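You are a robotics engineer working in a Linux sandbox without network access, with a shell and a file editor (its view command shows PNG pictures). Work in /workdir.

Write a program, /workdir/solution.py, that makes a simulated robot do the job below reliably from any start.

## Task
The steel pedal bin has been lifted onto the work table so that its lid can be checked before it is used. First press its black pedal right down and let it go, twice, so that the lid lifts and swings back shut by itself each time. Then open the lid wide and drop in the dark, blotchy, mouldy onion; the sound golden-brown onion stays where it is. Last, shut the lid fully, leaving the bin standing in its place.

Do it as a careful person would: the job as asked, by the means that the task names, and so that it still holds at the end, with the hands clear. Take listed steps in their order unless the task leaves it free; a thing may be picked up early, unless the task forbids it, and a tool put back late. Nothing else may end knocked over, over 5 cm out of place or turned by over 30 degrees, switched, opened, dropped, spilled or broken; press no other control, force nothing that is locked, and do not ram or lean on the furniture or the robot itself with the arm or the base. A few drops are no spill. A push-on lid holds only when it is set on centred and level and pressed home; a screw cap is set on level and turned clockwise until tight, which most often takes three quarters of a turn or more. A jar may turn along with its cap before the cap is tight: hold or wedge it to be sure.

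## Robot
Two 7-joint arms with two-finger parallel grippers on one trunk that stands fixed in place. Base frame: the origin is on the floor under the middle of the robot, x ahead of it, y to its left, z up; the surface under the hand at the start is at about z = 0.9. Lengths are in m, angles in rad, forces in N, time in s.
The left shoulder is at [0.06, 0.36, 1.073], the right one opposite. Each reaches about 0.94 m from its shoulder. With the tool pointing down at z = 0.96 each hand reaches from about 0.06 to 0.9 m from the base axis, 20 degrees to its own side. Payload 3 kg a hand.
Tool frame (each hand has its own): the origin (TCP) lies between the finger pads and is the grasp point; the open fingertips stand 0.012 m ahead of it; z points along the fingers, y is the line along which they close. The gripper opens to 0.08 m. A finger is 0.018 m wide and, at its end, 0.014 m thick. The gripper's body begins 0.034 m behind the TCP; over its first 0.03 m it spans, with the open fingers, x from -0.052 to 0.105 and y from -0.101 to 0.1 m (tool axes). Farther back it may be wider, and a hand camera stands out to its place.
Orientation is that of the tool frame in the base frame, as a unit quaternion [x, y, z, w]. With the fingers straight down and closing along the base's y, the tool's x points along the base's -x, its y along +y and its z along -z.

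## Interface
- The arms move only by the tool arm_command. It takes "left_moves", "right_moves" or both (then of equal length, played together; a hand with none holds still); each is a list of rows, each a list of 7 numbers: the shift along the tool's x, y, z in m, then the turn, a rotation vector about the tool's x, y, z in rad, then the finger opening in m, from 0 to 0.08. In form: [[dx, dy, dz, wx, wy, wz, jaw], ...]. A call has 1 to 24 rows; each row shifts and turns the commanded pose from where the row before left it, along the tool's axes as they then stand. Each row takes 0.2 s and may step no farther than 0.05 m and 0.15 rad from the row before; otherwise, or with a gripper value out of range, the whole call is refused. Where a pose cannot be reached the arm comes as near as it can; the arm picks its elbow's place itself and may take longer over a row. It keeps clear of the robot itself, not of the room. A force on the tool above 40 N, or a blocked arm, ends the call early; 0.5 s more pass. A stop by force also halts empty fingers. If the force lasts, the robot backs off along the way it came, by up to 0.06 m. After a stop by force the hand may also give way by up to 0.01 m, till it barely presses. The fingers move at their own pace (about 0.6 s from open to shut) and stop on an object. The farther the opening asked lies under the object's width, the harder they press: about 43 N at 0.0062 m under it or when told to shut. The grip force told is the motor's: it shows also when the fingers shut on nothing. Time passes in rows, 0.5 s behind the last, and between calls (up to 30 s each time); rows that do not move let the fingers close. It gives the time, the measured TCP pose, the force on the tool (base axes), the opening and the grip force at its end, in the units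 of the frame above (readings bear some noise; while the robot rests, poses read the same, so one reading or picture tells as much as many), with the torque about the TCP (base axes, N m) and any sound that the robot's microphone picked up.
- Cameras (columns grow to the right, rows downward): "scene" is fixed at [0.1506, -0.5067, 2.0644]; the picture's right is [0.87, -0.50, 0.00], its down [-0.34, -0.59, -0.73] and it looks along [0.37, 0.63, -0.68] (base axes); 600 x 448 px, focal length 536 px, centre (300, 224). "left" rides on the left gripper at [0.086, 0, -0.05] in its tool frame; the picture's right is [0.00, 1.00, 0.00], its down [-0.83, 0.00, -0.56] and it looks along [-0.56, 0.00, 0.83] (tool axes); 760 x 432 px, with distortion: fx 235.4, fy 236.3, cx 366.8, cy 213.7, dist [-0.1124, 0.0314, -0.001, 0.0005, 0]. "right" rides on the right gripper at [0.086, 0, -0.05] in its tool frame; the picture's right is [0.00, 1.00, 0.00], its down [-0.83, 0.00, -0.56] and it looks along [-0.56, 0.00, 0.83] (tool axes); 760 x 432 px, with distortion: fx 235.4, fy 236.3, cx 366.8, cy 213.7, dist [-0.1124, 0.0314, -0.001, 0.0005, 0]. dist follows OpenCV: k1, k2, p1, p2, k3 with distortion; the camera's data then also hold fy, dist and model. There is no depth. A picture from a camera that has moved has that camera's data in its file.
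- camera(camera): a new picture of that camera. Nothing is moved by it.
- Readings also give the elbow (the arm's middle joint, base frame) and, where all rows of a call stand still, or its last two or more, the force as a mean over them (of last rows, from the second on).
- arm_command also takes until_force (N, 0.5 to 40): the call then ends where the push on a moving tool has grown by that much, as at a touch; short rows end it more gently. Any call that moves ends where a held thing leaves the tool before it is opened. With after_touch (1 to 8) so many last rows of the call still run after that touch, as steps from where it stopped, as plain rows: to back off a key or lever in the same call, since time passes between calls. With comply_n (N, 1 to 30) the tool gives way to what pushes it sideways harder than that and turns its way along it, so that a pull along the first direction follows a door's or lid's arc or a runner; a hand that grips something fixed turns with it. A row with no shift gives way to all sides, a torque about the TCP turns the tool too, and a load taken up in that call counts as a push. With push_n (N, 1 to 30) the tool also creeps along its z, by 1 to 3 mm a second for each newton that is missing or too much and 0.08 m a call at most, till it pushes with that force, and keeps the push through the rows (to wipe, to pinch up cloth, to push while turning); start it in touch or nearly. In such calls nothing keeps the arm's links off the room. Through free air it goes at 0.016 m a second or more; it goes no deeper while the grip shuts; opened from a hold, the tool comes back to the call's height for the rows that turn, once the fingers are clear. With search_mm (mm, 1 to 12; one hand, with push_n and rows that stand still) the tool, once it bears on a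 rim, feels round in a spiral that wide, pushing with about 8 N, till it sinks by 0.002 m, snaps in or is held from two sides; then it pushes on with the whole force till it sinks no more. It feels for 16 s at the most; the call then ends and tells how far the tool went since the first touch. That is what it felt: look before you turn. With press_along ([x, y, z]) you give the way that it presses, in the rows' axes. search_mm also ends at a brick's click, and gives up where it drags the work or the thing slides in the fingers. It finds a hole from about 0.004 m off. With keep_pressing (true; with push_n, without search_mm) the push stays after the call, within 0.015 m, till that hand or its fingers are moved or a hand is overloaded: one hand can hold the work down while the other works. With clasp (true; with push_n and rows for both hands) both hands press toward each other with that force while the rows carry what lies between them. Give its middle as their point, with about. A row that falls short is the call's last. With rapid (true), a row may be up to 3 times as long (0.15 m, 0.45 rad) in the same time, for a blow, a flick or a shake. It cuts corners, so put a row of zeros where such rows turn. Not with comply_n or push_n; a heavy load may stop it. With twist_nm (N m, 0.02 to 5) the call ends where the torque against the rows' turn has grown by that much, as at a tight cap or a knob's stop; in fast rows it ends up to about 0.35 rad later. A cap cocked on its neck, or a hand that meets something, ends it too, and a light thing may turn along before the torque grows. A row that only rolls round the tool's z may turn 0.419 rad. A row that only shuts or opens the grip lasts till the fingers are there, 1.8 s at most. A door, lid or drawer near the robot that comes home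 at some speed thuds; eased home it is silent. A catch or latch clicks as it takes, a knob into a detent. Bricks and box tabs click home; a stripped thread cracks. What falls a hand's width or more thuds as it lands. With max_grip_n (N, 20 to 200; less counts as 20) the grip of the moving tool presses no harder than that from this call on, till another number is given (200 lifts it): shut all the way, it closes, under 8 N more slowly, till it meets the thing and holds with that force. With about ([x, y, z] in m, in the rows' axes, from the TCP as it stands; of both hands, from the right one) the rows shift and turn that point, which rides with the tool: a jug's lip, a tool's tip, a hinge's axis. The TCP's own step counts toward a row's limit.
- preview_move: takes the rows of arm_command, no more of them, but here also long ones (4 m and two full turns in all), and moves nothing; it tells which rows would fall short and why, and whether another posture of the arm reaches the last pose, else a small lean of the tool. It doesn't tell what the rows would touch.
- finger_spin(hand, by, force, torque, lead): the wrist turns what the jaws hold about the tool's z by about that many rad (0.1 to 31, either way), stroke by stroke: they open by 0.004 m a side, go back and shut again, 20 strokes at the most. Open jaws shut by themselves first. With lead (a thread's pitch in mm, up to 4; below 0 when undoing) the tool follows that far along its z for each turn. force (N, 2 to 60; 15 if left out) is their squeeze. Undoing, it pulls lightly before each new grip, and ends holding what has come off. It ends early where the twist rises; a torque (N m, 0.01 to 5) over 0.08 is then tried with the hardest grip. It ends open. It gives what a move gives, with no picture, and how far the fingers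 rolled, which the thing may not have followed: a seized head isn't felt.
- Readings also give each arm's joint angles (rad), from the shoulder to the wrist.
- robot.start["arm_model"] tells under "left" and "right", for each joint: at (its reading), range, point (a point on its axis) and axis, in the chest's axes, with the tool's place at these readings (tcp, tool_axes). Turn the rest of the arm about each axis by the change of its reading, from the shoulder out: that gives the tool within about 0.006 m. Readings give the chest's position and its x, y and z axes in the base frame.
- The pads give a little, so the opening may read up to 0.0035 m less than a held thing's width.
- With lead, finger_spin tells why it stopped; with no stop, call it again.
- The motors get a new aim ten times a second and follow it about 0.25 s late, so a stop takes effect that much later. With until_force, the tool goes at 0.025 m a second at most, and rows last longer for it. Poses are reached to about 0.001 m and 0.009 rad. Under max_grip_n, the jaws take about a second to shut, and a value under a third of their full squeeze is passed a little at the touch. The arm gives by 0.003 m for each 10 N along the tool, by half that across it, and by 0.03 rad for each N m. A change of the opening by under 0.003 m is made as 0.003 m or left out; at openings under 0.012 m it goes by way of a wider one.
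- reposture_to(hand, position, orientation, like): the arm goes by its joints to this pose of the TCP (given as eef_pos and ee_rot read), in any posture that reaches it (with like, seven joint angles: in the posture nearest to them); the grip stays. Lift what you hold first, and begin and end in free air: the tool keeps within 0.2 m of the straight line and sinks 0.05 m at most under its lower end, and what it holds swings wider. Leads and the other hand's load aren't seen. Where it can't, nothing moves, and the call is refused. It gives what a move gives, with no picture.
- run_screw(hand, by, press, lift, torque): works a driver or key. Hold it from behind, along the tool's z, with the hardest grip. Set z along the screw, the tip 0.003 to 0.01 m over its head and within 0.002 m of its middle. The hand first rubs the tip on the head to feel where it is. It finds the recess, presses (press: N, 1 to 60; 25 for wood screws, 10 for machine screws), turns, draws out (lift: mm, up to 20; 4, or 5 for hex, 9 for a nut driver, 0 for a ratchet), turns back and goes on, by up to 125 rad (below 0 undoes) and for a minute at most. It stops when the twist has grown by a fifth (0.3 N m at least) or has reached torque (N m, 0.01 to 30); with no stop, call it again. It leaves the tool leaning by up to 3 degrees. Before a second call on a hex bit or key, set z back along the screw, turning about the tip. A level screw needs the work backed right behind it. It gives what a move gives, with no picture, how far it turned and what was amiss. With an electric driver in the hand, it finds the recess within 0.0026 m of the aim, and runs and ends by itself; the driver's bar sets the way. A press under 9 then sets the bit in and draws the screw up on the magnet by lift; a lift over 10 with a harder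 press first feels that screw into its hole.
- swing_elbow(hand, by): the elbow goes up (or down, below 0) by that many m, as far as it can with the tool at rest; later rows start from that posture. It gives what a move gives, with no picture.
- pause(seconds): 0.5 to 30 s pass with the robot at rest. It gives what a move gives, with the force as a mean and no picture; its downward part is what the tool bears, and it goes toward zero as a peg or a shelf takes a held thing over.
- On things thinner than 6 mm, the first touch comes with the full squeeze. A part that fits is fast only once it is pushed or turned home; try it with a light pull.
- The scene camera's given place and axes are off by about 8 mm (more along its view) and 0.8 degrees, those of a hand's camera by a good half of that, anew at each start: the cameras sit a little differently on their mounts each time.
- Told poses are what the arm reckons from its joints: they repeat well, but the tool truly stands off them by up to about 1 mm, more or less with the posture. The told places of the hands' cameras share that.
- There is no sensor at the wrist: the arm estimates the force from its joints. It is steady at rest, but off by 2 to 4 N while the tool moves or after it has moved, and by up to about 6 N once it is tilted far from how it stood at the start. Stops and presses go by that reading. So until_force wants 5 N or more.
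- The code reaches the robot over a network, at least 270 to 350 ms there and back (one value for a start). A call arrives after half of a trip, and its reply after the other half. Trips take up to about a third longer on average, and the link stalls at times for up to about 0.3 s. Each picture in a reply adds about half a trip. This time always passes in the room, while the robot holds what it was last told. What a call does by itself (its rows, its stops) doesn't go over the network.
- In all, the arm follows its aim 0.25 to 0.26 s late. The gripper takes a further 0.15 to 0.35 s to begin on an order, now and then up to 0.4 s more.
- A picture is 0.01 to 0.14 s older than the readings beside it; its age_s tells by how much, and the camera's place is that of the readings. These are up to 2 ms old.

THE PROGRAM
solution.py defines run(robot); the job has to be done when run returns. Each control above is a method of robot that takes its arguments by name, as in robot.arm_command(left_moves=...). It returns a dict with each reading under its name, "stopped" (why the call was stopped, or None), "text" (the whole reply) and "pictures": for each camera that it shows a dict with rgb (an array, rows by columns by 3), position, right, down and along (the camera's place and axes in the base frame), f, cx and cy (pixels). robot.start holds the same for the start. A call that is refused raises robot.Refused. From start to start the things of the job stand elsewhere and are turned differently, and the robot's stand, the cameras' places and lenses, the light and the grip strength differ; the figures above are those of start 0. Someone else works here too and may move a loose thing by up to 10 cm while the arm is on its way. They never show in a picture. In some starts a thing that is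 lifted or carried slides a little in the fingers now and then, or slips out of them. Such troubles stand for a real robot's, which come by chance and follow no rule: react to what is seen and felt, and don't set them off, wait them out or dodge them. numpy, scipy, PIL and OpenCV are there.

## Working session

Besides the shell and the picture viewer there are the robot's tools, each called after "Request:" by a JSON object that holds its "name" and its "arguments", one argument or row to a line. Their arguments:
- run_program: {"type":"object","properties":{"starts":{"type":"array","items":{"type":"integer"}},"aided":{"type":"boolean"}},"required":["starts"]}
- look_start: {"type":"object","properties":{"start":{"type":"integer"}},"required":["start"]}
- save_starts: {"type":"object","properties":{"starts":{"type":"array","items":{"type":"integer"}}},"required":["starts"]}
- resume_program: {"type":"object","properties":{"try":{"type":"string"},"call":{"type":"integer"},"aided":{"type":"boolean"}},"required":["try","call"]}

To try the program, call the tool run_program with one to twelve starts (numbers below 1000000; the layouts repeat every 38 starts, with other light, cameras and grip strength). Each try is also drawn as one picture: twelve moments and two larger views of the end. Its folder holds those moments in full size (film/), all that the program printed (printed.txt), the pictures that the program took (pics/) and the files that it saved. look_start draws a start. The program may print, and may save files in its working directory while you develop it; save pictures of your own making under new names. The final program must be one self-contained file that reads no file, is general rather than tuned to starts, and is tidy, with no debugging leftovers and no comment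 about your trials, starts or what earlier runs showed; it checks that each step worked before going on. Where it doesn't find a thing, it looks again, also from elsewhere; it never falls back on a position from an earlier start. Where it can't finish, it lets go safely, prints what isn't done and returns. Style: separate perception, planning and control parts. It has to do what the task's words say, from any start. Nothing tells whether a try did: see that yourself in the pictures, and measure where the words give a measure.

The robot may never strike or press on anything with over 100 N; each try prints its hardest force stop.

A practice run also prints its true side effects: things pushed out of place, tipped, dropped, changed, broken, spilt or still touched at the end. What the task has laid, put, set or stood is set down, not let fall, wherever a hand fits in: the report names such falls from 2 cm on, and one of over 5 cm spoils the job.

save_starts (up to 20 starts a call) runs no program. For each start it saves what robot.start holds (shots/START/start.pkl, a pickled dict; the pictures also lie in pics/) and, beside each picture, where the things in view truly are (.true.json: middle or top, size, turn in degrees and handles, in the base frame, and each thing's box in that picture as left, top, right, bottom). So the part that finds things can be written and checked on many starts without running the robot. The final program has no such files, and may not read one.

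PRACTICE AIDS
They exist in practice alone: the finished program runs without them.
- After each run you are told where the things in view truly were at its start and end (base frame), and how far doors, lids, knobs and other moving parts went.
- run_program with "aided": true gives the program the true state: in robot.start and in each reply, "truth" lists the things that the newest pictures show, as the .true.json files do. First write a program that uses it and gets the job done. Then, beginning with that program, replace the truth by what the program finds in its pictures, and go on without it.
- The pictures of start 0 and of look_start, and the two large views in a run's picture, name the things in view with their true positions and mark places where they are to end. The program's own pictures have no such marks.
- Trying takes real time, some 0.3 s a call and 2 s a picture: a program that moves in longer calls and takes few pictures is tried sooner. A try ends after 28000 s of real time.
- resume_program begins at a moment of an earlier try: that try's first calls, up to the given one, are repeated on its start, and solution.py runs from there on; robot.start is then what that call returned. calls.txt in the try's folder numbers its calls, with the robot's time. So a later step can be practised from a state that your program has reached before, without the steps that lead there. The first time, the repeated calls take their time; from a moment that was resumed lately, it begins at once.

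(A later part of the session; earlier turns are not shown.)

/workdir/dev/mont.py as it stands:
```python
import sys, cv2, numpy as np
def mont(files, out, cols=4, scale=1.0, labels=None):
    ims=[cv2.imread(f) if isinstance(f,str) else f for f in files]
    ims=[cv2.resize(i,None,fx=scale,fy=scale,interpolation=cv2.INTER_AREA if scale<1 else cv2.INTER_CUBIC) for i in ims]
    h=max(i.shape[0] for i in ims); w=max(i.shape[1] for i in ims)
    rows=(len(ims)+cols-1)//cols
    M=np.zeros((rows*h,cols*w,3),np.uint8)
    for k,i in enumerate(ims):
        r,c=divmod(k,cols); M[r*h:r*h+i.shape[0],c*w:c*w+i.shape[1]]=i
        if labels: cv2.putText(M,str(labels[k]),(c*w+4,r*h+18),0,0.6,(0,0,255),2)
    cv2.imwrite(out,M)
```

View /workdir/dev/m1.png

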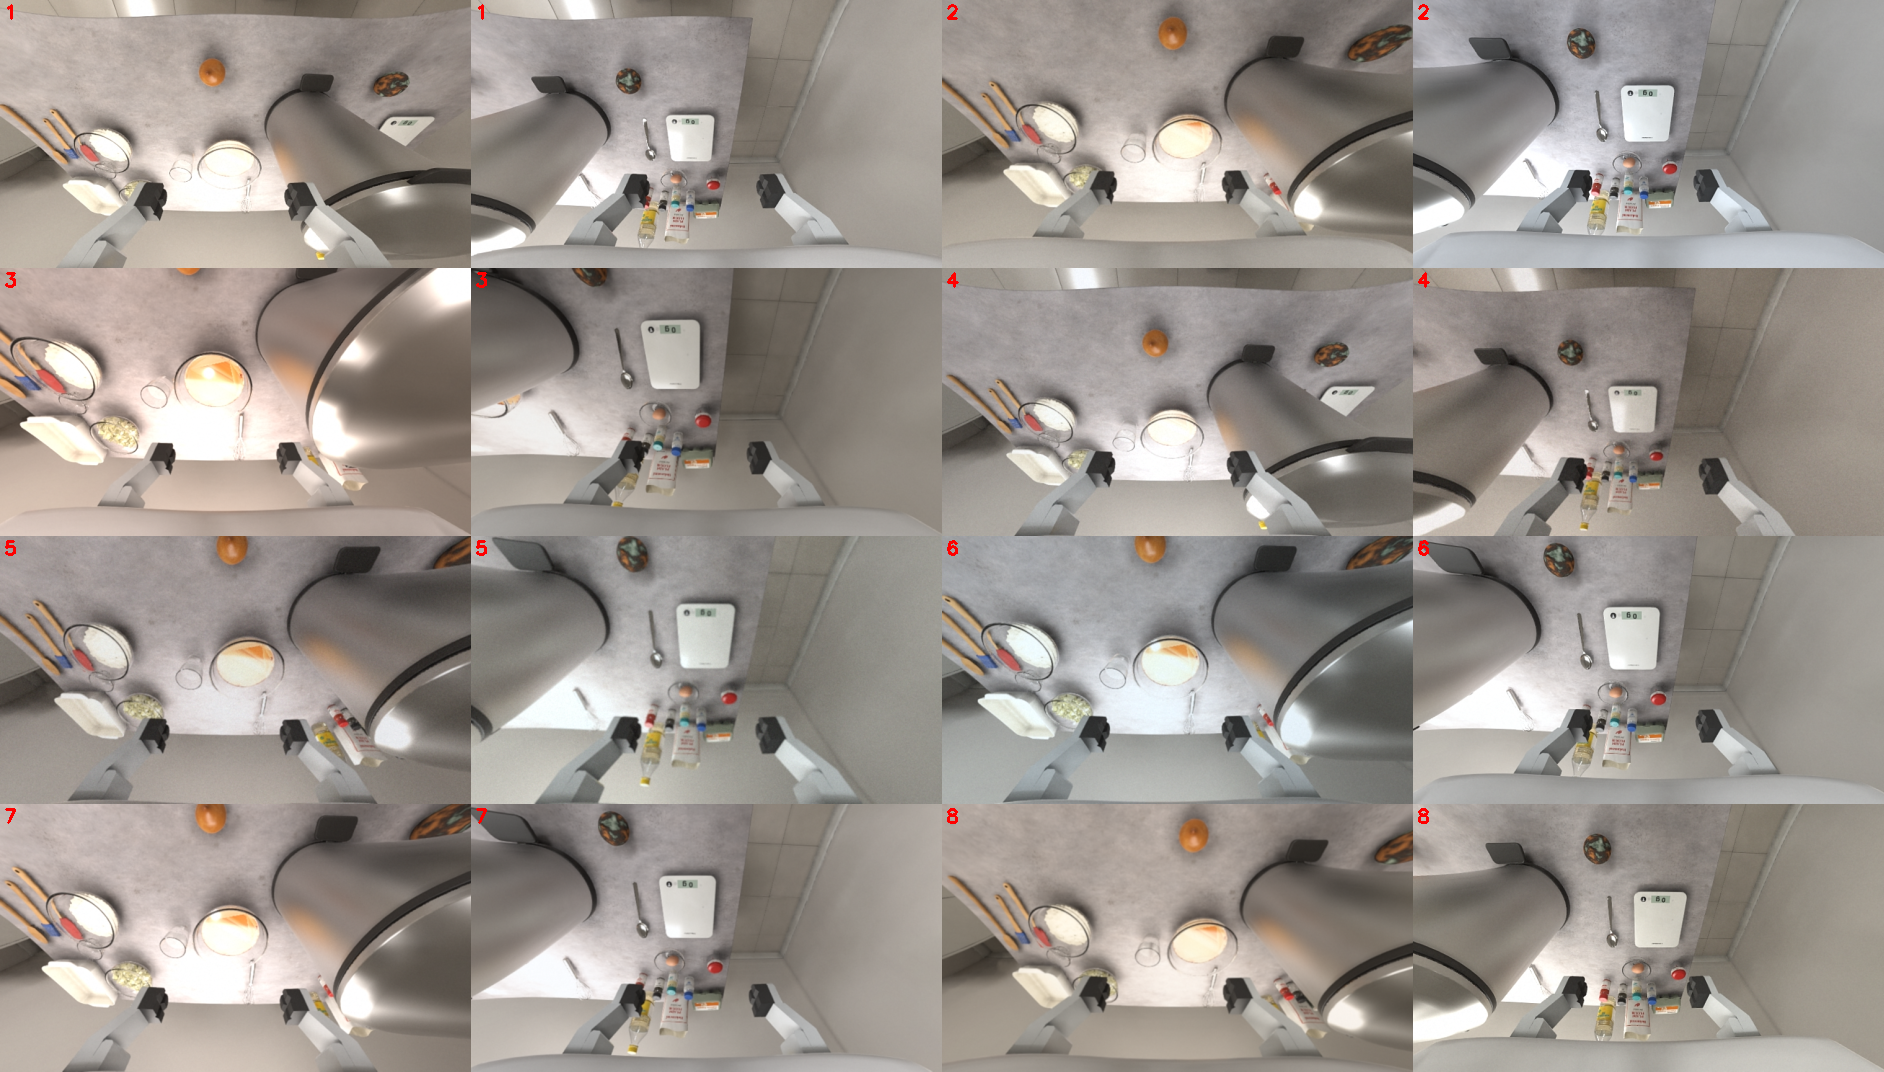

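```bash
cd /workdir; cat > dev/lib.py <<'E'
import numpy as np, pickle, cv2
from scipy.spatial.transform import Rotation as Rot
np.set_printoptions(precision=4, suppress=True, linewidth=160)
DOWN=np.array([[-1,0,0],[0,1,0],[0,0,-1.]])
def ori(tilt=0,yaw=0,roll=0):
    return Rot.from_euler('z',yaw,degrees=True).as_matrix()@Rot.from_euler('y',-tilt,degrees=True).as_matrix()@DOWN@Rot.from_euler('z',roll,degrees=True).as_matrix()
class R:
    def __init__(s,robot):
        s.r=robot; s.last=robot.start; s.jaw={h:min(0.08,robot.start[h+'_finger_gap']) for h in ('left','right')}; s.n=0
        s.truth=robot.start.get('truth')
    def upd(s,o):
        s.last=o
        if o.get('truth'): s.truth=o['truth']
        return o
    def T(s,name):
        t=s.truth
        if isinstance(t,dict): t=t.get('things',t)
        for x in t:
            if x['name']==name: return x
    def pose(s,h):
        return np.array(s.last[h+'_eef_pos']),Rot.from_quat(s.last[h+'_ee_rot']).as_matrix()
    def rows(s,h,wps,jaw=None,step=0.04,turn=0.12):
        p,M=s.pose(h); out=[]
        if jaw is not None: s.jaw[h]=jaw
        for q,N in wps:
            q=np.array(q,float); N=M if N is None else N
            rv=Rot.from_matrix(M.T@N).as_rotvec()
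            n=max(1,int(np.ceil(max(np.linalg.norm(q-p)/step,np.linalg.norm(rv)/turn))))
            d=(q-p)/n; dR=Rot.from_rotvec(rv/n).as_matrix()
            for i in range(n):
                out.append([*map(float,M.T@d),*map(float,rv/n),float(s.jaw[h])]); M=M@dR
            p=q
        return out
    def go(s,h,wps,jaw=None,step=0.04,turn=0.12,**kw):
        rows=s.rows(h,wps,jaw,step,turn)
        for i in range(0,len(rows),24):
            o=s.upd(s.r.arm_command(**{h+'_moves':rows[i:i+24]},**kw))
            if o['stopped']: break
        s.rep(h); return o
    def rep(s,h):
        o=s.last
        print(f"t={o['time']:.1f}",h,np.array(o[h+'_eef_pos']),'F',np.array(o[h+'_contact_force']),'gap',o[h+'_finger_gap'],o[h+'_grasp_force'],'stop',o['stopped'],list(o.get('pictures',{})),[l for l in o['text'].split('\n') if 'sound' in l or 'heard' in l])
    def cam(s,c):
        o=s.r.camera(camera=c)
        if o.get('truth'): s.truth=o['truth']
        return o
    def ang(s):
        return {n:(s.T(n) or {}).get('now') for n in ('pedal','pedal bin lid')}
E
cat > dev/e1.py <<'E'
def run(robot):
    r=R(robot)
    print(robot.start.keys()); print(type(robot.start['truth']))
    ped=np.array(r.T('pedal')['handles'][0]); c=np.array(r.T('pedal bin')['centre'])
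    o=r.go('right',[((0.33,-0.36,1.31),ori(0)),((0.30,ped[1],1.31),ori(20))])
    print(o['text']); print(o.keys())
    o=r.cam('right'); print(o['text']); print(o.keys())
    r.go('right',[((ped[0]-0.1,ped[1],1.08),ori(20))],jaw=0.0)
    r.cam('right')
    r.go('right',[((ped[0]-0.012,ped[1],ped[2]+0.04),ori(20))])
    r.cam('right'); r.cam('scene')
    for k in range(16):
        p,M=r.pose('right')
        o=r.go('right',[(p+[0,0,-0.005],ori(20))],step=0.005)
        r.cam('scene'); print(r.ang(), r.T('pedal bin')['centre'], r.T('pedal bin')['tilt'])
        if o['stopped'] or o['right_contact_force'][2]>33: break
    print(o['text'])
    r.upd(robot.pause(seconds=2)); r.rep('right'); r.cam('scene'); r.cam('left'); print(r.ang())
    p,M=r.pose('right')
    o=r.go('right',[(p+[0,0,0.05],ori(20))],step=0.01)
    print(o['text'])
    for k in range(3):
        r.cam('scene'); print(r.ang())
    r.go('right',[((0.3,-0.2,1.2),ori(0))])
E
cat dev/lib.py dev/e1.py > solution.py
```

```text
(no output)
```

Request:
{"name": "run_program", "arguments": {
  "starts": [1],
  "aided": true
}}

```text
start 1: the program ran to its end; ended at 45 s after 43 calls; force stops 0; side effects: none; picture: runs/003_start1/film.png
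truly, at the start (base frame, m): pedal middle [0.6, -0.1, 0.939], turned to -0.0 degrees (shut 0.0, open 6.0); pedal bin lid middle [0.749, -0.1, 1.263], turned to -0.0 degrees (shut 0.0, open 94.0); mouldy onion middle [0.6, 0.15, 0.939], turned -90.0 degrees; pedal bin middle [0.75, -0.1, 1.072], turned -90.0 degrees; onion middle [0.58, -0.4, 0.939], turned -90.0 degrees; kitchen scale tare button middle [0.744, 0.275, 0.919], slid to -0.0 (shut 0.0, open 0.002)
truly, at the end (base frame, m): pedal middle [0.6, -0.1, 0.939], turned to -0.0 degrees (shut 0.0, open 6.0); pedal bin lid middle [0.749, -0.1, 1.263], turned to -0.0 degrees (shut 0.0, open 94.0); mouldy onion middle [0.6, 0.15, 0.939], turned -90.0 degrees; pedal bin middle [0.75, -0.1, 1.072], turned -90.0 degrees; kitchen scale tare button middle [0.744, 0.275, 0.919], slid to -0.0 (shut 0.0, open 0.002); onion middle [0.58, -0.4, 0.939], turned -90.0 degrees
truly, parts that move: pedal turns from 0 (shut) to 6 (open) degrees: -0 at the start, -0 to 6.5 on the way, -0 at the end; pedal bin lid turns from 0 (shut) to 94 (open) degrees: -0 at the start, -0 to 68.2 on the way, -0 at the end; kitchen scale tare button slides from 0 (shut) to 2 (open) mm: -0 at the start, -0 to -0 on the way, -0 at the end
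: 60.6} [0.75, -0.1, 1.072] 0
t=30.5 right [ 0.5865 -0.0996  0.9287] F [ 0.8 -3.2 10.6] gap 0.0 21.9 stop None [] []
{'pedal': 6.5, 'pedal bin lid': 68.2} [0.75, -0.1, 1.072] 0
t=32.2 right [ 0.5864 -0.0995  0.9286] F [ 0.7 -4.8 22.9] gap 0.0 21.9 stop None [] []
{'pedal': 6.5, 'pedal bin lid': 68.2} [0.75, -0.1, 1.072] 0
t=34.0 right [ 0.5864 -0.0995  0.9285] F [-1.  -7.2 34.1] gap 0.0 21.9 stop None [] []
{'pedal': 6.5, 'pedal bin lid': 68.2} [0.75, -0.1, 1.072] 0
time: 34.0
left_eef_pos: [0.5725, 0.36, 1.3065]
left_ee_rot: [0.0, 1.0, 0.0, 0.001]
left_contact_force: [-0.6, 0.7, 0.9]
left_ft_torque: [-0.11, -0.11, -0.19]
left_finger_gap: 0.08
left_grasp_force: 0.1
left_joint angles: [0.03, -0.099, -0.028, 1.58, -0.002, 1.662, 0.002]
left_elbow: [0.1111, 0.3611, 1.3959]
right_eef_pos: [0.5864, -0.0995, 0.9285]
right_ee_rot: [-0.001, 0.984, -0.001, 0.177]
right_contact_force: [-1.0, -7.2, 34.1]
right_ft_torque: [-0.23, 0.19, 0.29]
right_finger_gap: 0.0
right_grasp_force: 21.9
right_joint angles: [-0.283, 0.314, 0.733, 2.239, -0.841, 0.466, 1.115]
right_elbow: [0.2251, -0.3499, 1.3551]
right joints allow a turn about the tool's z of: [1.047, -4.887]
chest position: [-0.0006, 0.0, 1.0731]
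chest axes: [[1.0, 0.0, 0.0007], [0.0, 1.0, 0.0001], [-0.0007, -0.0001, 1.0]]
t=37.3 right [ 0.5864 -0.0996  0.9285] F [ 0.6 -5.2 34. ] gap 0.0 21.8 stop None [] []
{'pedal': 6.5, 'pedal bin lid': 68.2}
t=40.5 right [ 0.5862 -0.0996  0.9632] F [-0.2 -0.2  0.7] gap 0.0 21.8 stop None [] []
time: 40.5
left_eef_pos: [0.5736, 0.36, 1.3061]
left_ee_rot: [0.0, 1.0, 0.0, 0.0]
left_contact_force: [-0.9, 0.7, 0.8]
left_ft_torque: [-0.1, -0.08, -0.12]
left_finger_gap: 0.08
left_grasp_force: 0.0
left_joint angles: [0.03, -0.099, -0.028, 1.578, -0.002, 1.663, 0.002]
left_elbow: [0.1111, 0.3611, 1.3959]
right_eef_pos: [0.5862, -0.0996, 0.9632]
right_ee_rot: [-0.001, 0.986, -0.002, 0.167]
right_contact_force: [-0.2, -0.2, 0.7]
right_ft_torque: [-0.08, 0.1, -0.13]
right_finger_gap: 0.0
right_grasp_force: 21.8
right_joint angles: [-0.347, 0.234, 0.817, 2.241, -0.66, 0.52, 0.969]
right_elbow: [0.201, -0.3468, 1.3671]
right joints allow a turn about the tool's z of: [1.222, -4.887]
chest position: [0.0002, 0.0001, 1.0731]
chest axes: [[1.0, 0.0, -0.0001], [0.0, 1.0, 0.0], [0.0001, 0.0, 1.0]]
{'pedal': -0.0, 'pedal bin lid': -0.0}
{'pedal': -0.0, 'pedal bin lid': -0.0}
{'pedal': -0.0, 'pedal bin lid': -0.0}
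t=44.8 right [ 0.2987 -0.2004  1.1992] F [-0.9  0.4  1.4] gap 0.0 22.2 stop None [] []
```

```bash
cd /workdir; ls runs/003_start1 runs/003_start1/pics | head -80; head -c 6500 runs/003_start1/printed.txt; head -12 runs/003_start1/calls.txt
```

```text
runs/003_start1:
calls.txt
film
film.png
pics
printed.txt
solution.py

runs/003_start1/pics:
000_left.json
000_left.png
000_right.json
000_right.png
000_scene.json
000_scene.png
002_right.json
002_right.png
005_right.json
005_right.png
007_right.json
007_right.png
008_scene.json
008_scene.png
010_scene.json
010_scene.png
012_scene.json
012_scene.png
014_scene.json
014_scene.png
016_scene.json
016_scene.png
018_scene.json
018_scene.png
020_scene.json
020_scene.png
022_scene.json
022_scene.png
024_scene.json
024_scene.png
026_scene.json
026_scene.png
028_scene.json
028_scene.png
030_scene.json
030_scene.png
032_scene.json
032_scene.png
034_scene.json
034_scene.png
036_scene.json
036_scene.png
038_scene.json
038_scene.png
039_left.json
039_left.png
041_scene.json
041_scene.png
042_scene.json
042_scene.png
043_scene.json
043_scene.png
dict_keys(['stopped', 'text', 'time', 'left_eef_pos', 'left_ee_rot', 'left_contact_force', 'left_ft_torque', 'left_finger_gap', 'left_grasp_force', 'left_joint angles', 'left_elbow', 'right_eef_pos', 'right_ee_rot', 'right_contact_force', 'right_ft_torque', 'right_finger_gap', 'right_grasp_force', 'right_joint angles', 'right_elbow', 'chest position', 'chest axes', 'truth', 'pictures', 'arm_model'])
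<class 'list'>
t=3.5 right [ 0.2999 -0.0999  1.3095] F [ 0.   0.7 -0.5] gap 0.08 0.2 stop None [] []
time: 3.5
left_eef_pos: [0.5734, 0.3594, 1.3064]
left_ee_rot: [0.0, 1.0, 0.0, 0.0]
left_contact_force: [0.0, -0.1, 0.7]
left_ft_torque: [0.12, -0.01, -0.09]
left_finger_gap: 0.08
left_grasp_force: 0.1
left_joint angles: [0.03, -0.099, -0.026, 1.578, -0.002, 1.662, 0.002]
left_elbow: [0.111, 0.361, 1.396]
right_eef_pos: [0.2999, -0.0999, 1.3095]
right_ee_rot: [0.002, 0.985, -0.002, 0.174]
right_contact_force: [0.0, 0.7, -0.5]
right_ft_torque: [-0.16, -0.16, 0.02]
right_finger_gap: 0.08
right_grasp_force: 0.2
right_joint angles: [0.073, -0.911, 0.503, 2.19, 0.234, 1.471, 0.482]
right_elbow: [-0.148, -0.3361, 1.3239]
right joints allow a turn about the tool's z of: [2.443, -5.411]
chest position: [-0.0002, -0.0, 1.0731]
chest axes: [[1.0, 0.0, -0.0001], [0.0, 1.0, 0.0002], [0.0001, -0.0002, 1.0]]
dict_keys(['stopped', 'text', 'time', 'left_eef_pos', 'left_ee_rot', 'left_contact_force', 'left_ft_torque', 'left_finger_gap', 'left_grasp_force', 'left_joint angles', 'left_elbow', 'right_eef_pos', 'right_ee_rot', 'right_contact_force', 'right_ft_torque', 'right_finger_gap', 'right_grasp_force', 'right_joint angles', 'right_elbow', "right joints allow a turn about the tool's z of", 'chest position', 'chest axes', 'truth', 'pictures'])
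taken
dict_keys(['stopped', 'text', 'taken', 'truth', 'pictures'])
t=6.5 right [ 0.4961 -0.0989  1.0805] F [0.4 1.  0.1] gap 0.0 22.4 stop None [] []
t=8.9 right [ 0.586  -0.0998  0.9833] F [ 0.3  0.2 -1.2] gap 0.0 22.1 stop None [] []
t=11.2 right [ 0.5858 -0.0997  0.9784] F [ 0.3  0.4 -0.3] gap 0.0 21.8 stop None [] []
{'pedal': -0.0, 'pedal bin lid': -0.0} [0.75, -0.1, 1.072] 0
t=13.0 right [ 0.5858 -0.1     0.9731] F [ 0.   0.5 -0.5] gap 0.0 21.8 stop None [] []
{'pedal': -0.0, 'pedal bin lid': -0.0} [0.75, -0.1, 1.072] 0
t=14.8 right [ 0.5856 -0.099   0.9682] F [-0.4  0.1  0.3] gap 0.0 22.2 stop None [] []
{'pedal': -0.0, 'pedal bin lid': -0.0} [0.75, -0.1, 1.072] 0
t=16.5 right [ 0.5857 -0.0995  0.9633] F [-0.1  0.6 -0.3] gap 0.0 22.0 stop None [] []
{'pedal': -0.0, 'pedal bin lid': -0.0} [0.75, -0.1, 1.072] 0
t=18.3 right [ 0.5856 -0.1     0.9586] F [-1.  -1.5  0.9] gap 0.0 21.8 stop None [] []
{'pedal': 0.0, 'pedal bin lid': -0.0} [0.75, -0.1, 1.072] 0
t=20.0 right [ 0.5856 -0.0996  0.9585] F [-2.8 -3.4 11.8] gap 0.0 22.1 stop None [] []
{'pedal': 0.0, 'pedal bin lid': 0.0} [0.75, -0.1, 1.072] 0
t=21.8 right [ 0.5857 -0.0996  0.9536] F [-3.2 -3.9 12.7] gap 0.0 22.4 stop None [] []
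{'pedal': 1.1, 'pedal bin lid': 11.5} [0.75, -0.1, 1.072] 0
t=23.5 right [ 0.5855 -0.0997  0.9487] F [-2.2 -3.4 12.3] gap 0.0 21.1 stop None [] []
{'pedal': 2.2, 'pedal bin lid': 22.9} [0.75, -0.1, 1.072] 0
t=25.2 right [ 0.5857 -0.0999  0.9434] F [-1.1 -2.5 10.8] gap 0.0 21.8 stop None [] []
{'pedal': 3.4, 'pedal bin lid': 35.3} [0.75, -0.1, 1.072] 0
t=27.0 right [ 0.5859 -0.0998  0.9377] F [ 1.9 -2.3  8.7] gap 0.0 21.8 stop None [] ['heard: click']
{'pedal': 4.6, 'pedal bin lid': 48.4} [0.75, -0.1, 1.072] 0
t=28.8 right [ 0.5862 -0.0997  0.9323] F [ 1.5 -2.5  6.8] gap 0.0 21.6 stop None [] []
{'pedal': 5.8, 'pedal bin lid': 60.6} [0.75, -0.1, 1.072] 0
t=30.5 right [ 0.5865 -0.0996  0.9287] F [ 0.8 -3.2 10.6] gap 0.0 21.9 stop None [] []
{'pedal': 6.5, 'pedal bin lid': 68.2} [0.75, -0.1, 1.072] 0
t=32.2 right [ 0.5864 -0.0995  0.9286] F [ 0.7 -4.8 22.9] gap 0.0 21.9 stop None [] []
{'pedal': 6.5, 'pedal bin lid': 68.2} [0.75, -0.1, 1.072] 0
t=34.0 right [ 0.5864 -0.0995  0.9285] F [-1.  -7.2 34.1] gap 0.0 21.9 stop None [] []
{'pedal': 6.5, 'pedal bin lid': 68.2} [0.75, -0.1, 1.072] 0
time: 34.0
left_eef_pos: [0.5725, 0.36, 1.3065]
left_ee_rot: [0.0, 1.0, 0.0, 0.001]
left_contact_force: [-0.6, 0.7, 0.9]
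left_ft_torque: [-0.11, -0.11, -0.19]
left_finger_gap: 0.08
left_grasp_force: 0.1
left_joint angles: [0.03, -0.099, -0.028, 1.58, -0.002, 1.662, 0.002]
left_elbow: [0.1111, 0.3611, 1.3959]
right_eef_pos: [0.5864, -0.0995, 0.9285]
right_ee_rot: [-0.001, 0.984, -0.001, 0.177]
right_contact_force: [-1.0, -7.2, 34.1]
right_ft_torque: [-0.23, 0.19, 0.29]
right_finger_gap: 0.0
right_grasp_force: 21.9
right_joint angles: [-0.283, 0.314, 0.733, 2.239, -0.841, 0.466, 1.115]
right_elbow: [0.2251, -0.3499, 1.3551]
right joints allow a turn about the tool's z of: [1.047, -4.887]
chest position: [-0.0006, 0.0, 1.0731]
chest axes: [[1.0, 0.0, 0.0007], [0.0, 1.0, 0.0001], [-0.0007, -0.0001, 1.0]]
t=37.3 right [ 0.5864 -0.0996  0.9285] F [ 0.6 -5.2 34. ] gap 0.0 21.8 stop None [] []
{'pedal': 6.5, 'pedal bin lid': 68.2}
t=40.5 right [ 0.5862 -0.0996  0.9632] F [-0.2 -0.2  0.7] gap 0.0 21.8 stop None [] []
time: 40.5
left_eef_pos: [0.5736, 0.36, 1.3061]
left_ee_rot: [0.0, 1.0, 0.0, 0.0]
left_contact_force: [-0.9, 0.7, 0.8]
left_ft_torque: [-0.1, -0.08, -0.12]
left_finger_gap: 0.08
left_grasp_force: 0.0
left_joint angles: [0.03, -0.099, -0.028, 1.578, -0.002, 1.663, 0.002]
left_elbow: [0.1111, 0.3611, 1.3959]
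right_eef_pos: [0.5862, -0.0996, 0.9632]
right_ee_rot: [-0.001, 0.986, -0.002, 0.167]
right_contact_force: [-0.2, -0.2, 0.7]
right_ft_torque: [-0.08, 0.1, -0.13]
right_finger_gap: 0.0
right_grasp_force: 21.8
right_joint angles: [-0.347, 0.234, 0.817, 2.241, -0.66, 0.52, 0.969]
right_elbow: [0.201, -0.3468, 1.3671]
right joints allow a turn about the tool's z of: [1.222, -4.887]
chest position: [0.0002, 0.0001, 1.0731]
chest axes: [[1.0, 0.0, -0.0001], [0.0, 1.0, 0.0], [0.0001, 0.0, 1.0]]
{'pedal': -0.0, 'pedal bin lid': -0.0}
{'pedal': -0.0, 'pedal bin lid': -0.0}
{'pedal': -0.0, 'pedal bin lid': -0.0}
t=44.8 right [ 0.2987 -0.2004  1.1992] F [-0.9  0.4  1.4] gap 0.0 22.2 stop None [] []
1 3.5 s arm_command
2 3.9 s camera
3 6.5 s arm_command
4 7.0 s camera
5 8.9 s arm_command
6 9.3 s camera
7 9.8 s camera
8 11.2 s arm_command
9 11.6 s camera
10 13.0 s arm_command
11 13.3 s camera
12 14.8 s arm_command
```

View /workdir/runs/003_start1/film.png

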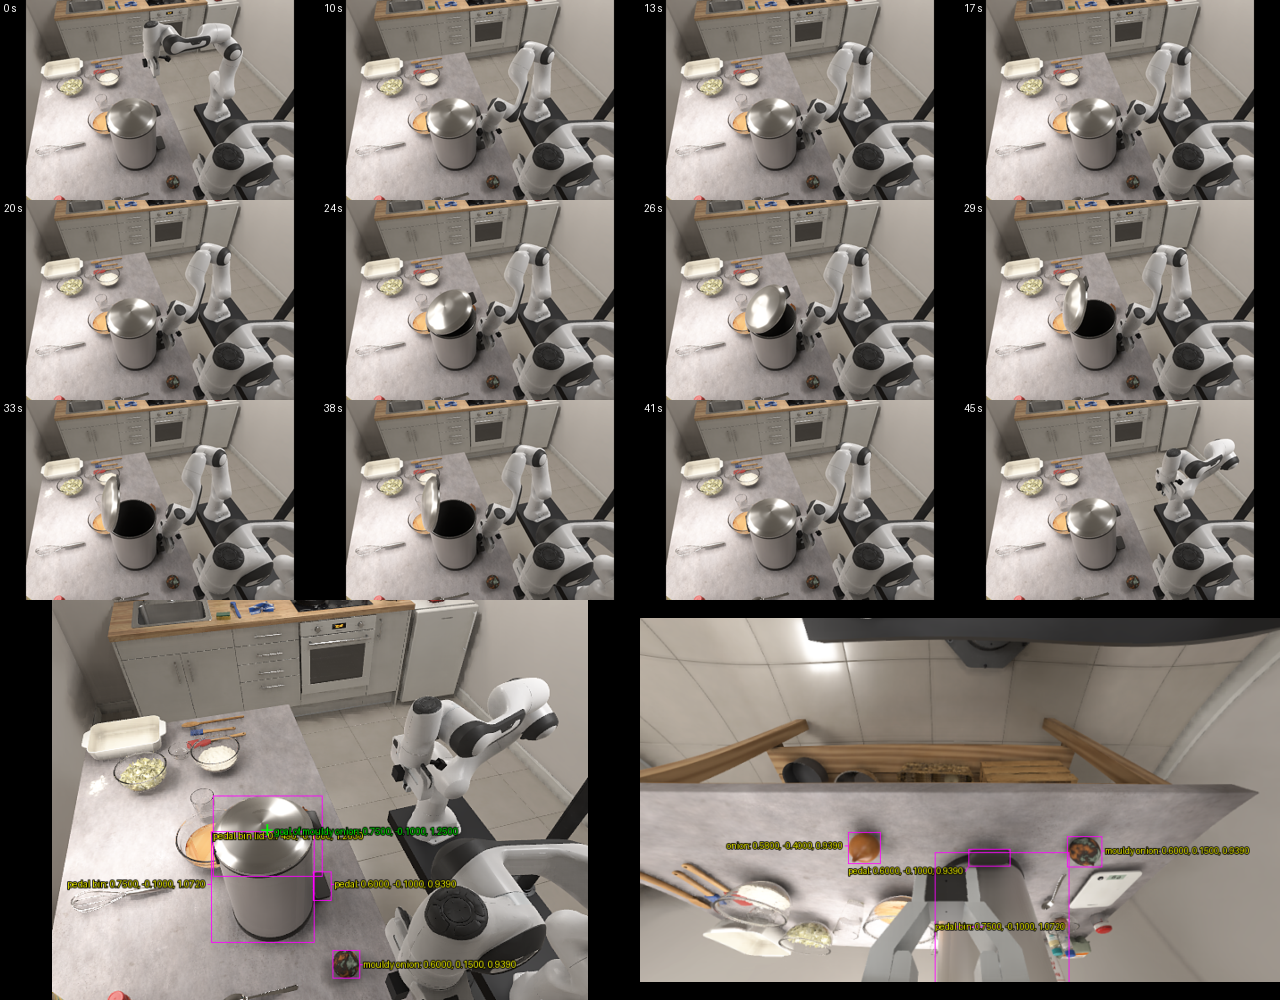

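```bash
cd /workdir; python3 -c "
import sys; sys.path.insert(0,'dev')
from mont import mont
import cv2
d='runs/003_start1/pics/'
a=cv2.imread(d+'038_scene.png')[130:400,130:400]; b=cv2.imread(d+'008_scene.png')[130:400,130:400]
import numpy as np
s=cv2.resize(np.hstack([a,b]),(760,380),interpolation=cv2.INTER_CUBIC)
mont([d+'002_right.png',d+'005_right.png',d+'039_left.png',s],'dev/m1.png',2,1.2)
"
```

```text
(no output)
```

View /workdir/dev/m1.png

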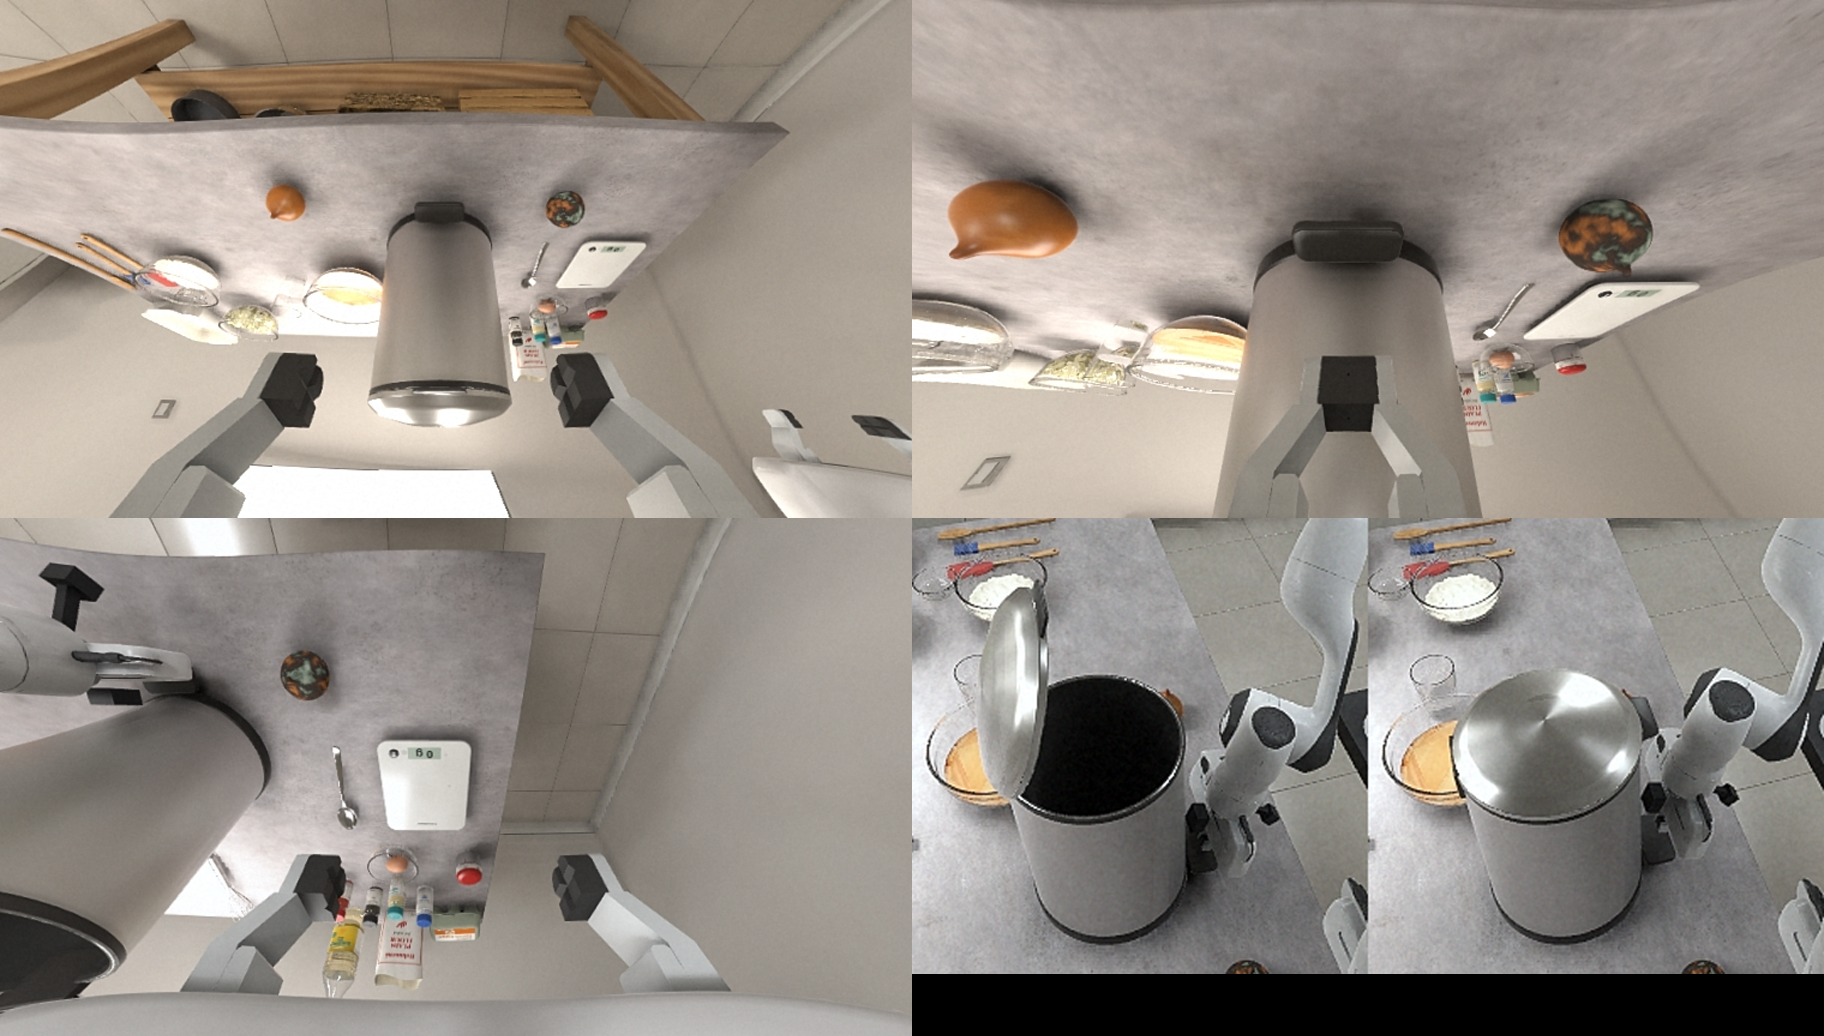

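```bash
cd /workdir; cat > dev/e2.py <<'E'
def run(robot):
    r=R(robot)
    ped=np.array(r.T('pedal')['handles'][0]); c=np.array(r.T('pedal bin')['centre'])
    r.go('left',[((c[0]-0.1,c[1]+0.30,1.36),ori(30,-45)),((c[0]-0.12,c[1]+0.19,1.295),ori(56,-90))])
    r.cam('left')
    r.go('left',[((c[0]-0.0,c[1]+0.24,1.295),ori(56,-90))])
    r.cam('left')
    r.go('right',[((0.36,-0.3,1.36),ori(0)),((c[0]-0.16,c[1],1.35),ori(-10))])
    r.cam('right')
    r.go('right',[((c[0]-0.22,c[1],1.30),ori(30)),((c[0]-0.2,c[1],1.26),ori(56))])
    r.cam('right')
    r.go('right',[((c[0]-0.25,c[1],1.2),ori(20)),((c[0]-0.2,c[1],1.03),ori(10))])
    r.cam('right')
    r.go('right',[((ped[0]-0.012,ped[1],ped[2]+0.03),ori(20))],jaw=0)
    r.go('right',[((ped[0]-0.012,ped[1],0.921),ori(20))],step=0.005)
    r.cam('left'); print(r.ang())
    r.go('left',[((c[0]-0.05,c[1]+0.2,1.42),ori(56,-60))])
    r.cam('left');r.cam('scene')
    o=robot.arm_command(right_moves=r.rows('right',[((ped[0]-0.012,ped[1],1.0),ori(20))],step=0.15),rapid=True); r.upd(o); r.rep('right')
    for k in range(3):
        r.cam('scene'); print(r.ang())
    r.upd(robot.pause(seconds=1)); r.rep('right')
E
cat dev/lib.py dev/e2.py > solution.py
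```

```text
(no output)
```

Request:
{"name": "run_program", "arguments": {
  "starts": [2],
  "aided": true
}}

```text
start 2: the program ran to its end; ended at 32 s after 21 calls; force stops 1, the hardest at 40 N; side effects: none; picture: runs/004_start2/film.png
truly, at the start (base frame, m): pedal middle [0.5, -0.05, 0.939], turned to -0.0 degrees (shut 0.0, open 6.0); pedal bin lid middle [0.649, -0.05, 1.263], turned to -0.0 degrees (shut 0.0, open 94.0); mouldy onion middle [0.5, 0.2, 0.939], turned -90.0 degrees; pedal bin middle [0.65, -0.05, 1.072], turned -90.0 degrees; onion middle [0.48, -0.35, 0.939], turned -90.0 degrees; kitchen scale tare button middle [0.644, 0.325, 0.919], slid to -0.0 (shut 0.0, open 0.002); kitchen scale middle [0.73, 0.38, 0.909], turned -90.0 degrees; large glass mixing bowl middle [0.8, -0.3, 0.952], turned -90.0 degrees
truly, at the end (base frame, m): pedal middle [0.5, -0.05, 0.939], turned to -0.0 degrees (shut 0.0, open 6.0); pedal bin lid middle [0.649, -0.05, 1.263], turned to -0.0 degrees (shut 0.0, open 94.0); mouldy onion middle [0.5, 0.2, 0.939], turned -90.0 degrees; pedal bin middle [0.65, -0.05, 1.072], turned -90.0 degrees; onion middle [0.48, -0.35, 0.939], turned -90.0 degrees; tablespoon middle [0.74, 0.21, 0.909], turned -2.0 degrees; large glass mixing bowl middle [0.8, -0.3, 0.952], turned -90.0 degrees; kitchen scale tare button middle [0.644, 0.325, 0.919], slid to -0.0 (shut 0.0, open 0.002)
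truly, parts that move: pedal turns from 0 (shut) to 6 (open) degrees: -0 at the start, -0 to 6.4 on the way, -0 at the end; pedal bin lid turns from 0 (shut) to 94 (open) degrees: -0 at the start, -0 to 67.6 on the way, -0 at the end; kitchen scale tare button slides from 0 (shut) to 2 (open) mm: -0 at the start, -0 to -0 on the way, -0 at the end
t=4.1 left [0.5296 0.1401 1.2953] F [-1.2 -1.9 -0.1] gap 0.08 0.1 stop None [] []
t=7.0 left [0.6499 0.1891 1.2952] F [-2.1 -1.9  1. ] gap 0.08 0.0 stop None [] []
t=11.0 right [ 0.4898 -0.0501  1.3511] F [-0.8  1.6 -1.5] gap 0.08 0.1 stop None [] []
t=14.4 right [ 0.4509 -0.0508  1.2591] F [ 3.2 -0.3  0. ] gap 0.08 0.1 stop None [] []
t=18.0 right [ 0.4484 -0.05    1.0302] F [ 0.2 -2.3 -0.8] gap 0.08 0.1 stop None [] []
t=20.3 right [ 0.4862 -0.0503  0.9736] F [ 0.2 -1.1 -1. ] gap 0.0 18.8 stop None [] []
t=23.6 right [ 0.4865 -0.05    0.9293] F [0.7 0.8 0.8] gap 0.0098 0.1 stop stopped in row 11 (right hand): the force on the tool passed its limit at 40 N (the readings are from after the stop); the commanded pose is now the measured one [] ['heard: click']
{'pedal': 6.4, 'pedal bin lid': 67.6}
t=25.9 left [0.6005 0.15   1.4201] F [ 0.4 -1.6 -0.5] gap 0.08 0.0 stop None [] []
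t=28.1 right [ 0.4844 -0.0496  0.9993] F [ 0.8 -0.3 -1.1] gap 0.0 0.0 stop None [] []
{'pedal': -0.0, 'pedal bin lid': 24.4}
{'pedal': -0.0, 'pedal bin lid': -0.0}
{'pedal': -0.0, 'pedal bin lid': -0.0}
t=31.4 right [ 0.4845 -0.0494  0.999 ] F [ 0.9 -0.1 -1.5] gap 0.0 0.0 stop None [] []
```

```bash
cd /workdir; ls runs/004_start2/pics/*png; cat runs/004_start2/calls.txt | tail -8; python3 -c "
import sys,glob; sys.path.insert(0,'dev')
from mont import mont
fs=[f for f in sorted(glob.glob('runs/004_start2/pics/*png')) if 'scene' not in f and '/000' not in f]
mont(fs[:6],'dev/m1.png',2,1.2,[f[-13:] for f in fs])
"
```

```text
runs/004_start2/pics/000_left.png
runs/004_start2/pics/000_right.png
runs/004_start2/pics/000_scene.png
runs/004_start2/pics/002_left.png
runs/004_start2/pics/005_left.png
runs/004_start2/pics/007_right.png
runs/004_start2/pics/010_right.png
runs/004_start2/pics/012_right.png
runs/004_start2/pics/016_left.png
runs/004_start2/pics/019_left.png
runs/004_start2/pics/020_scene.png
runs/004_start2/pics/022_scene.png
runs/004_start2/pics/023_scene.png
runs/004_start2/pics/024_scene.png
14 25.9 s arm_command
15 26.2 s camera
16 26.7 s camera
17 28.1 s arm_command
18 28.4 s camera
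19 28.8 s camera
20 29.4 s camera
21 31.4 s pause
```

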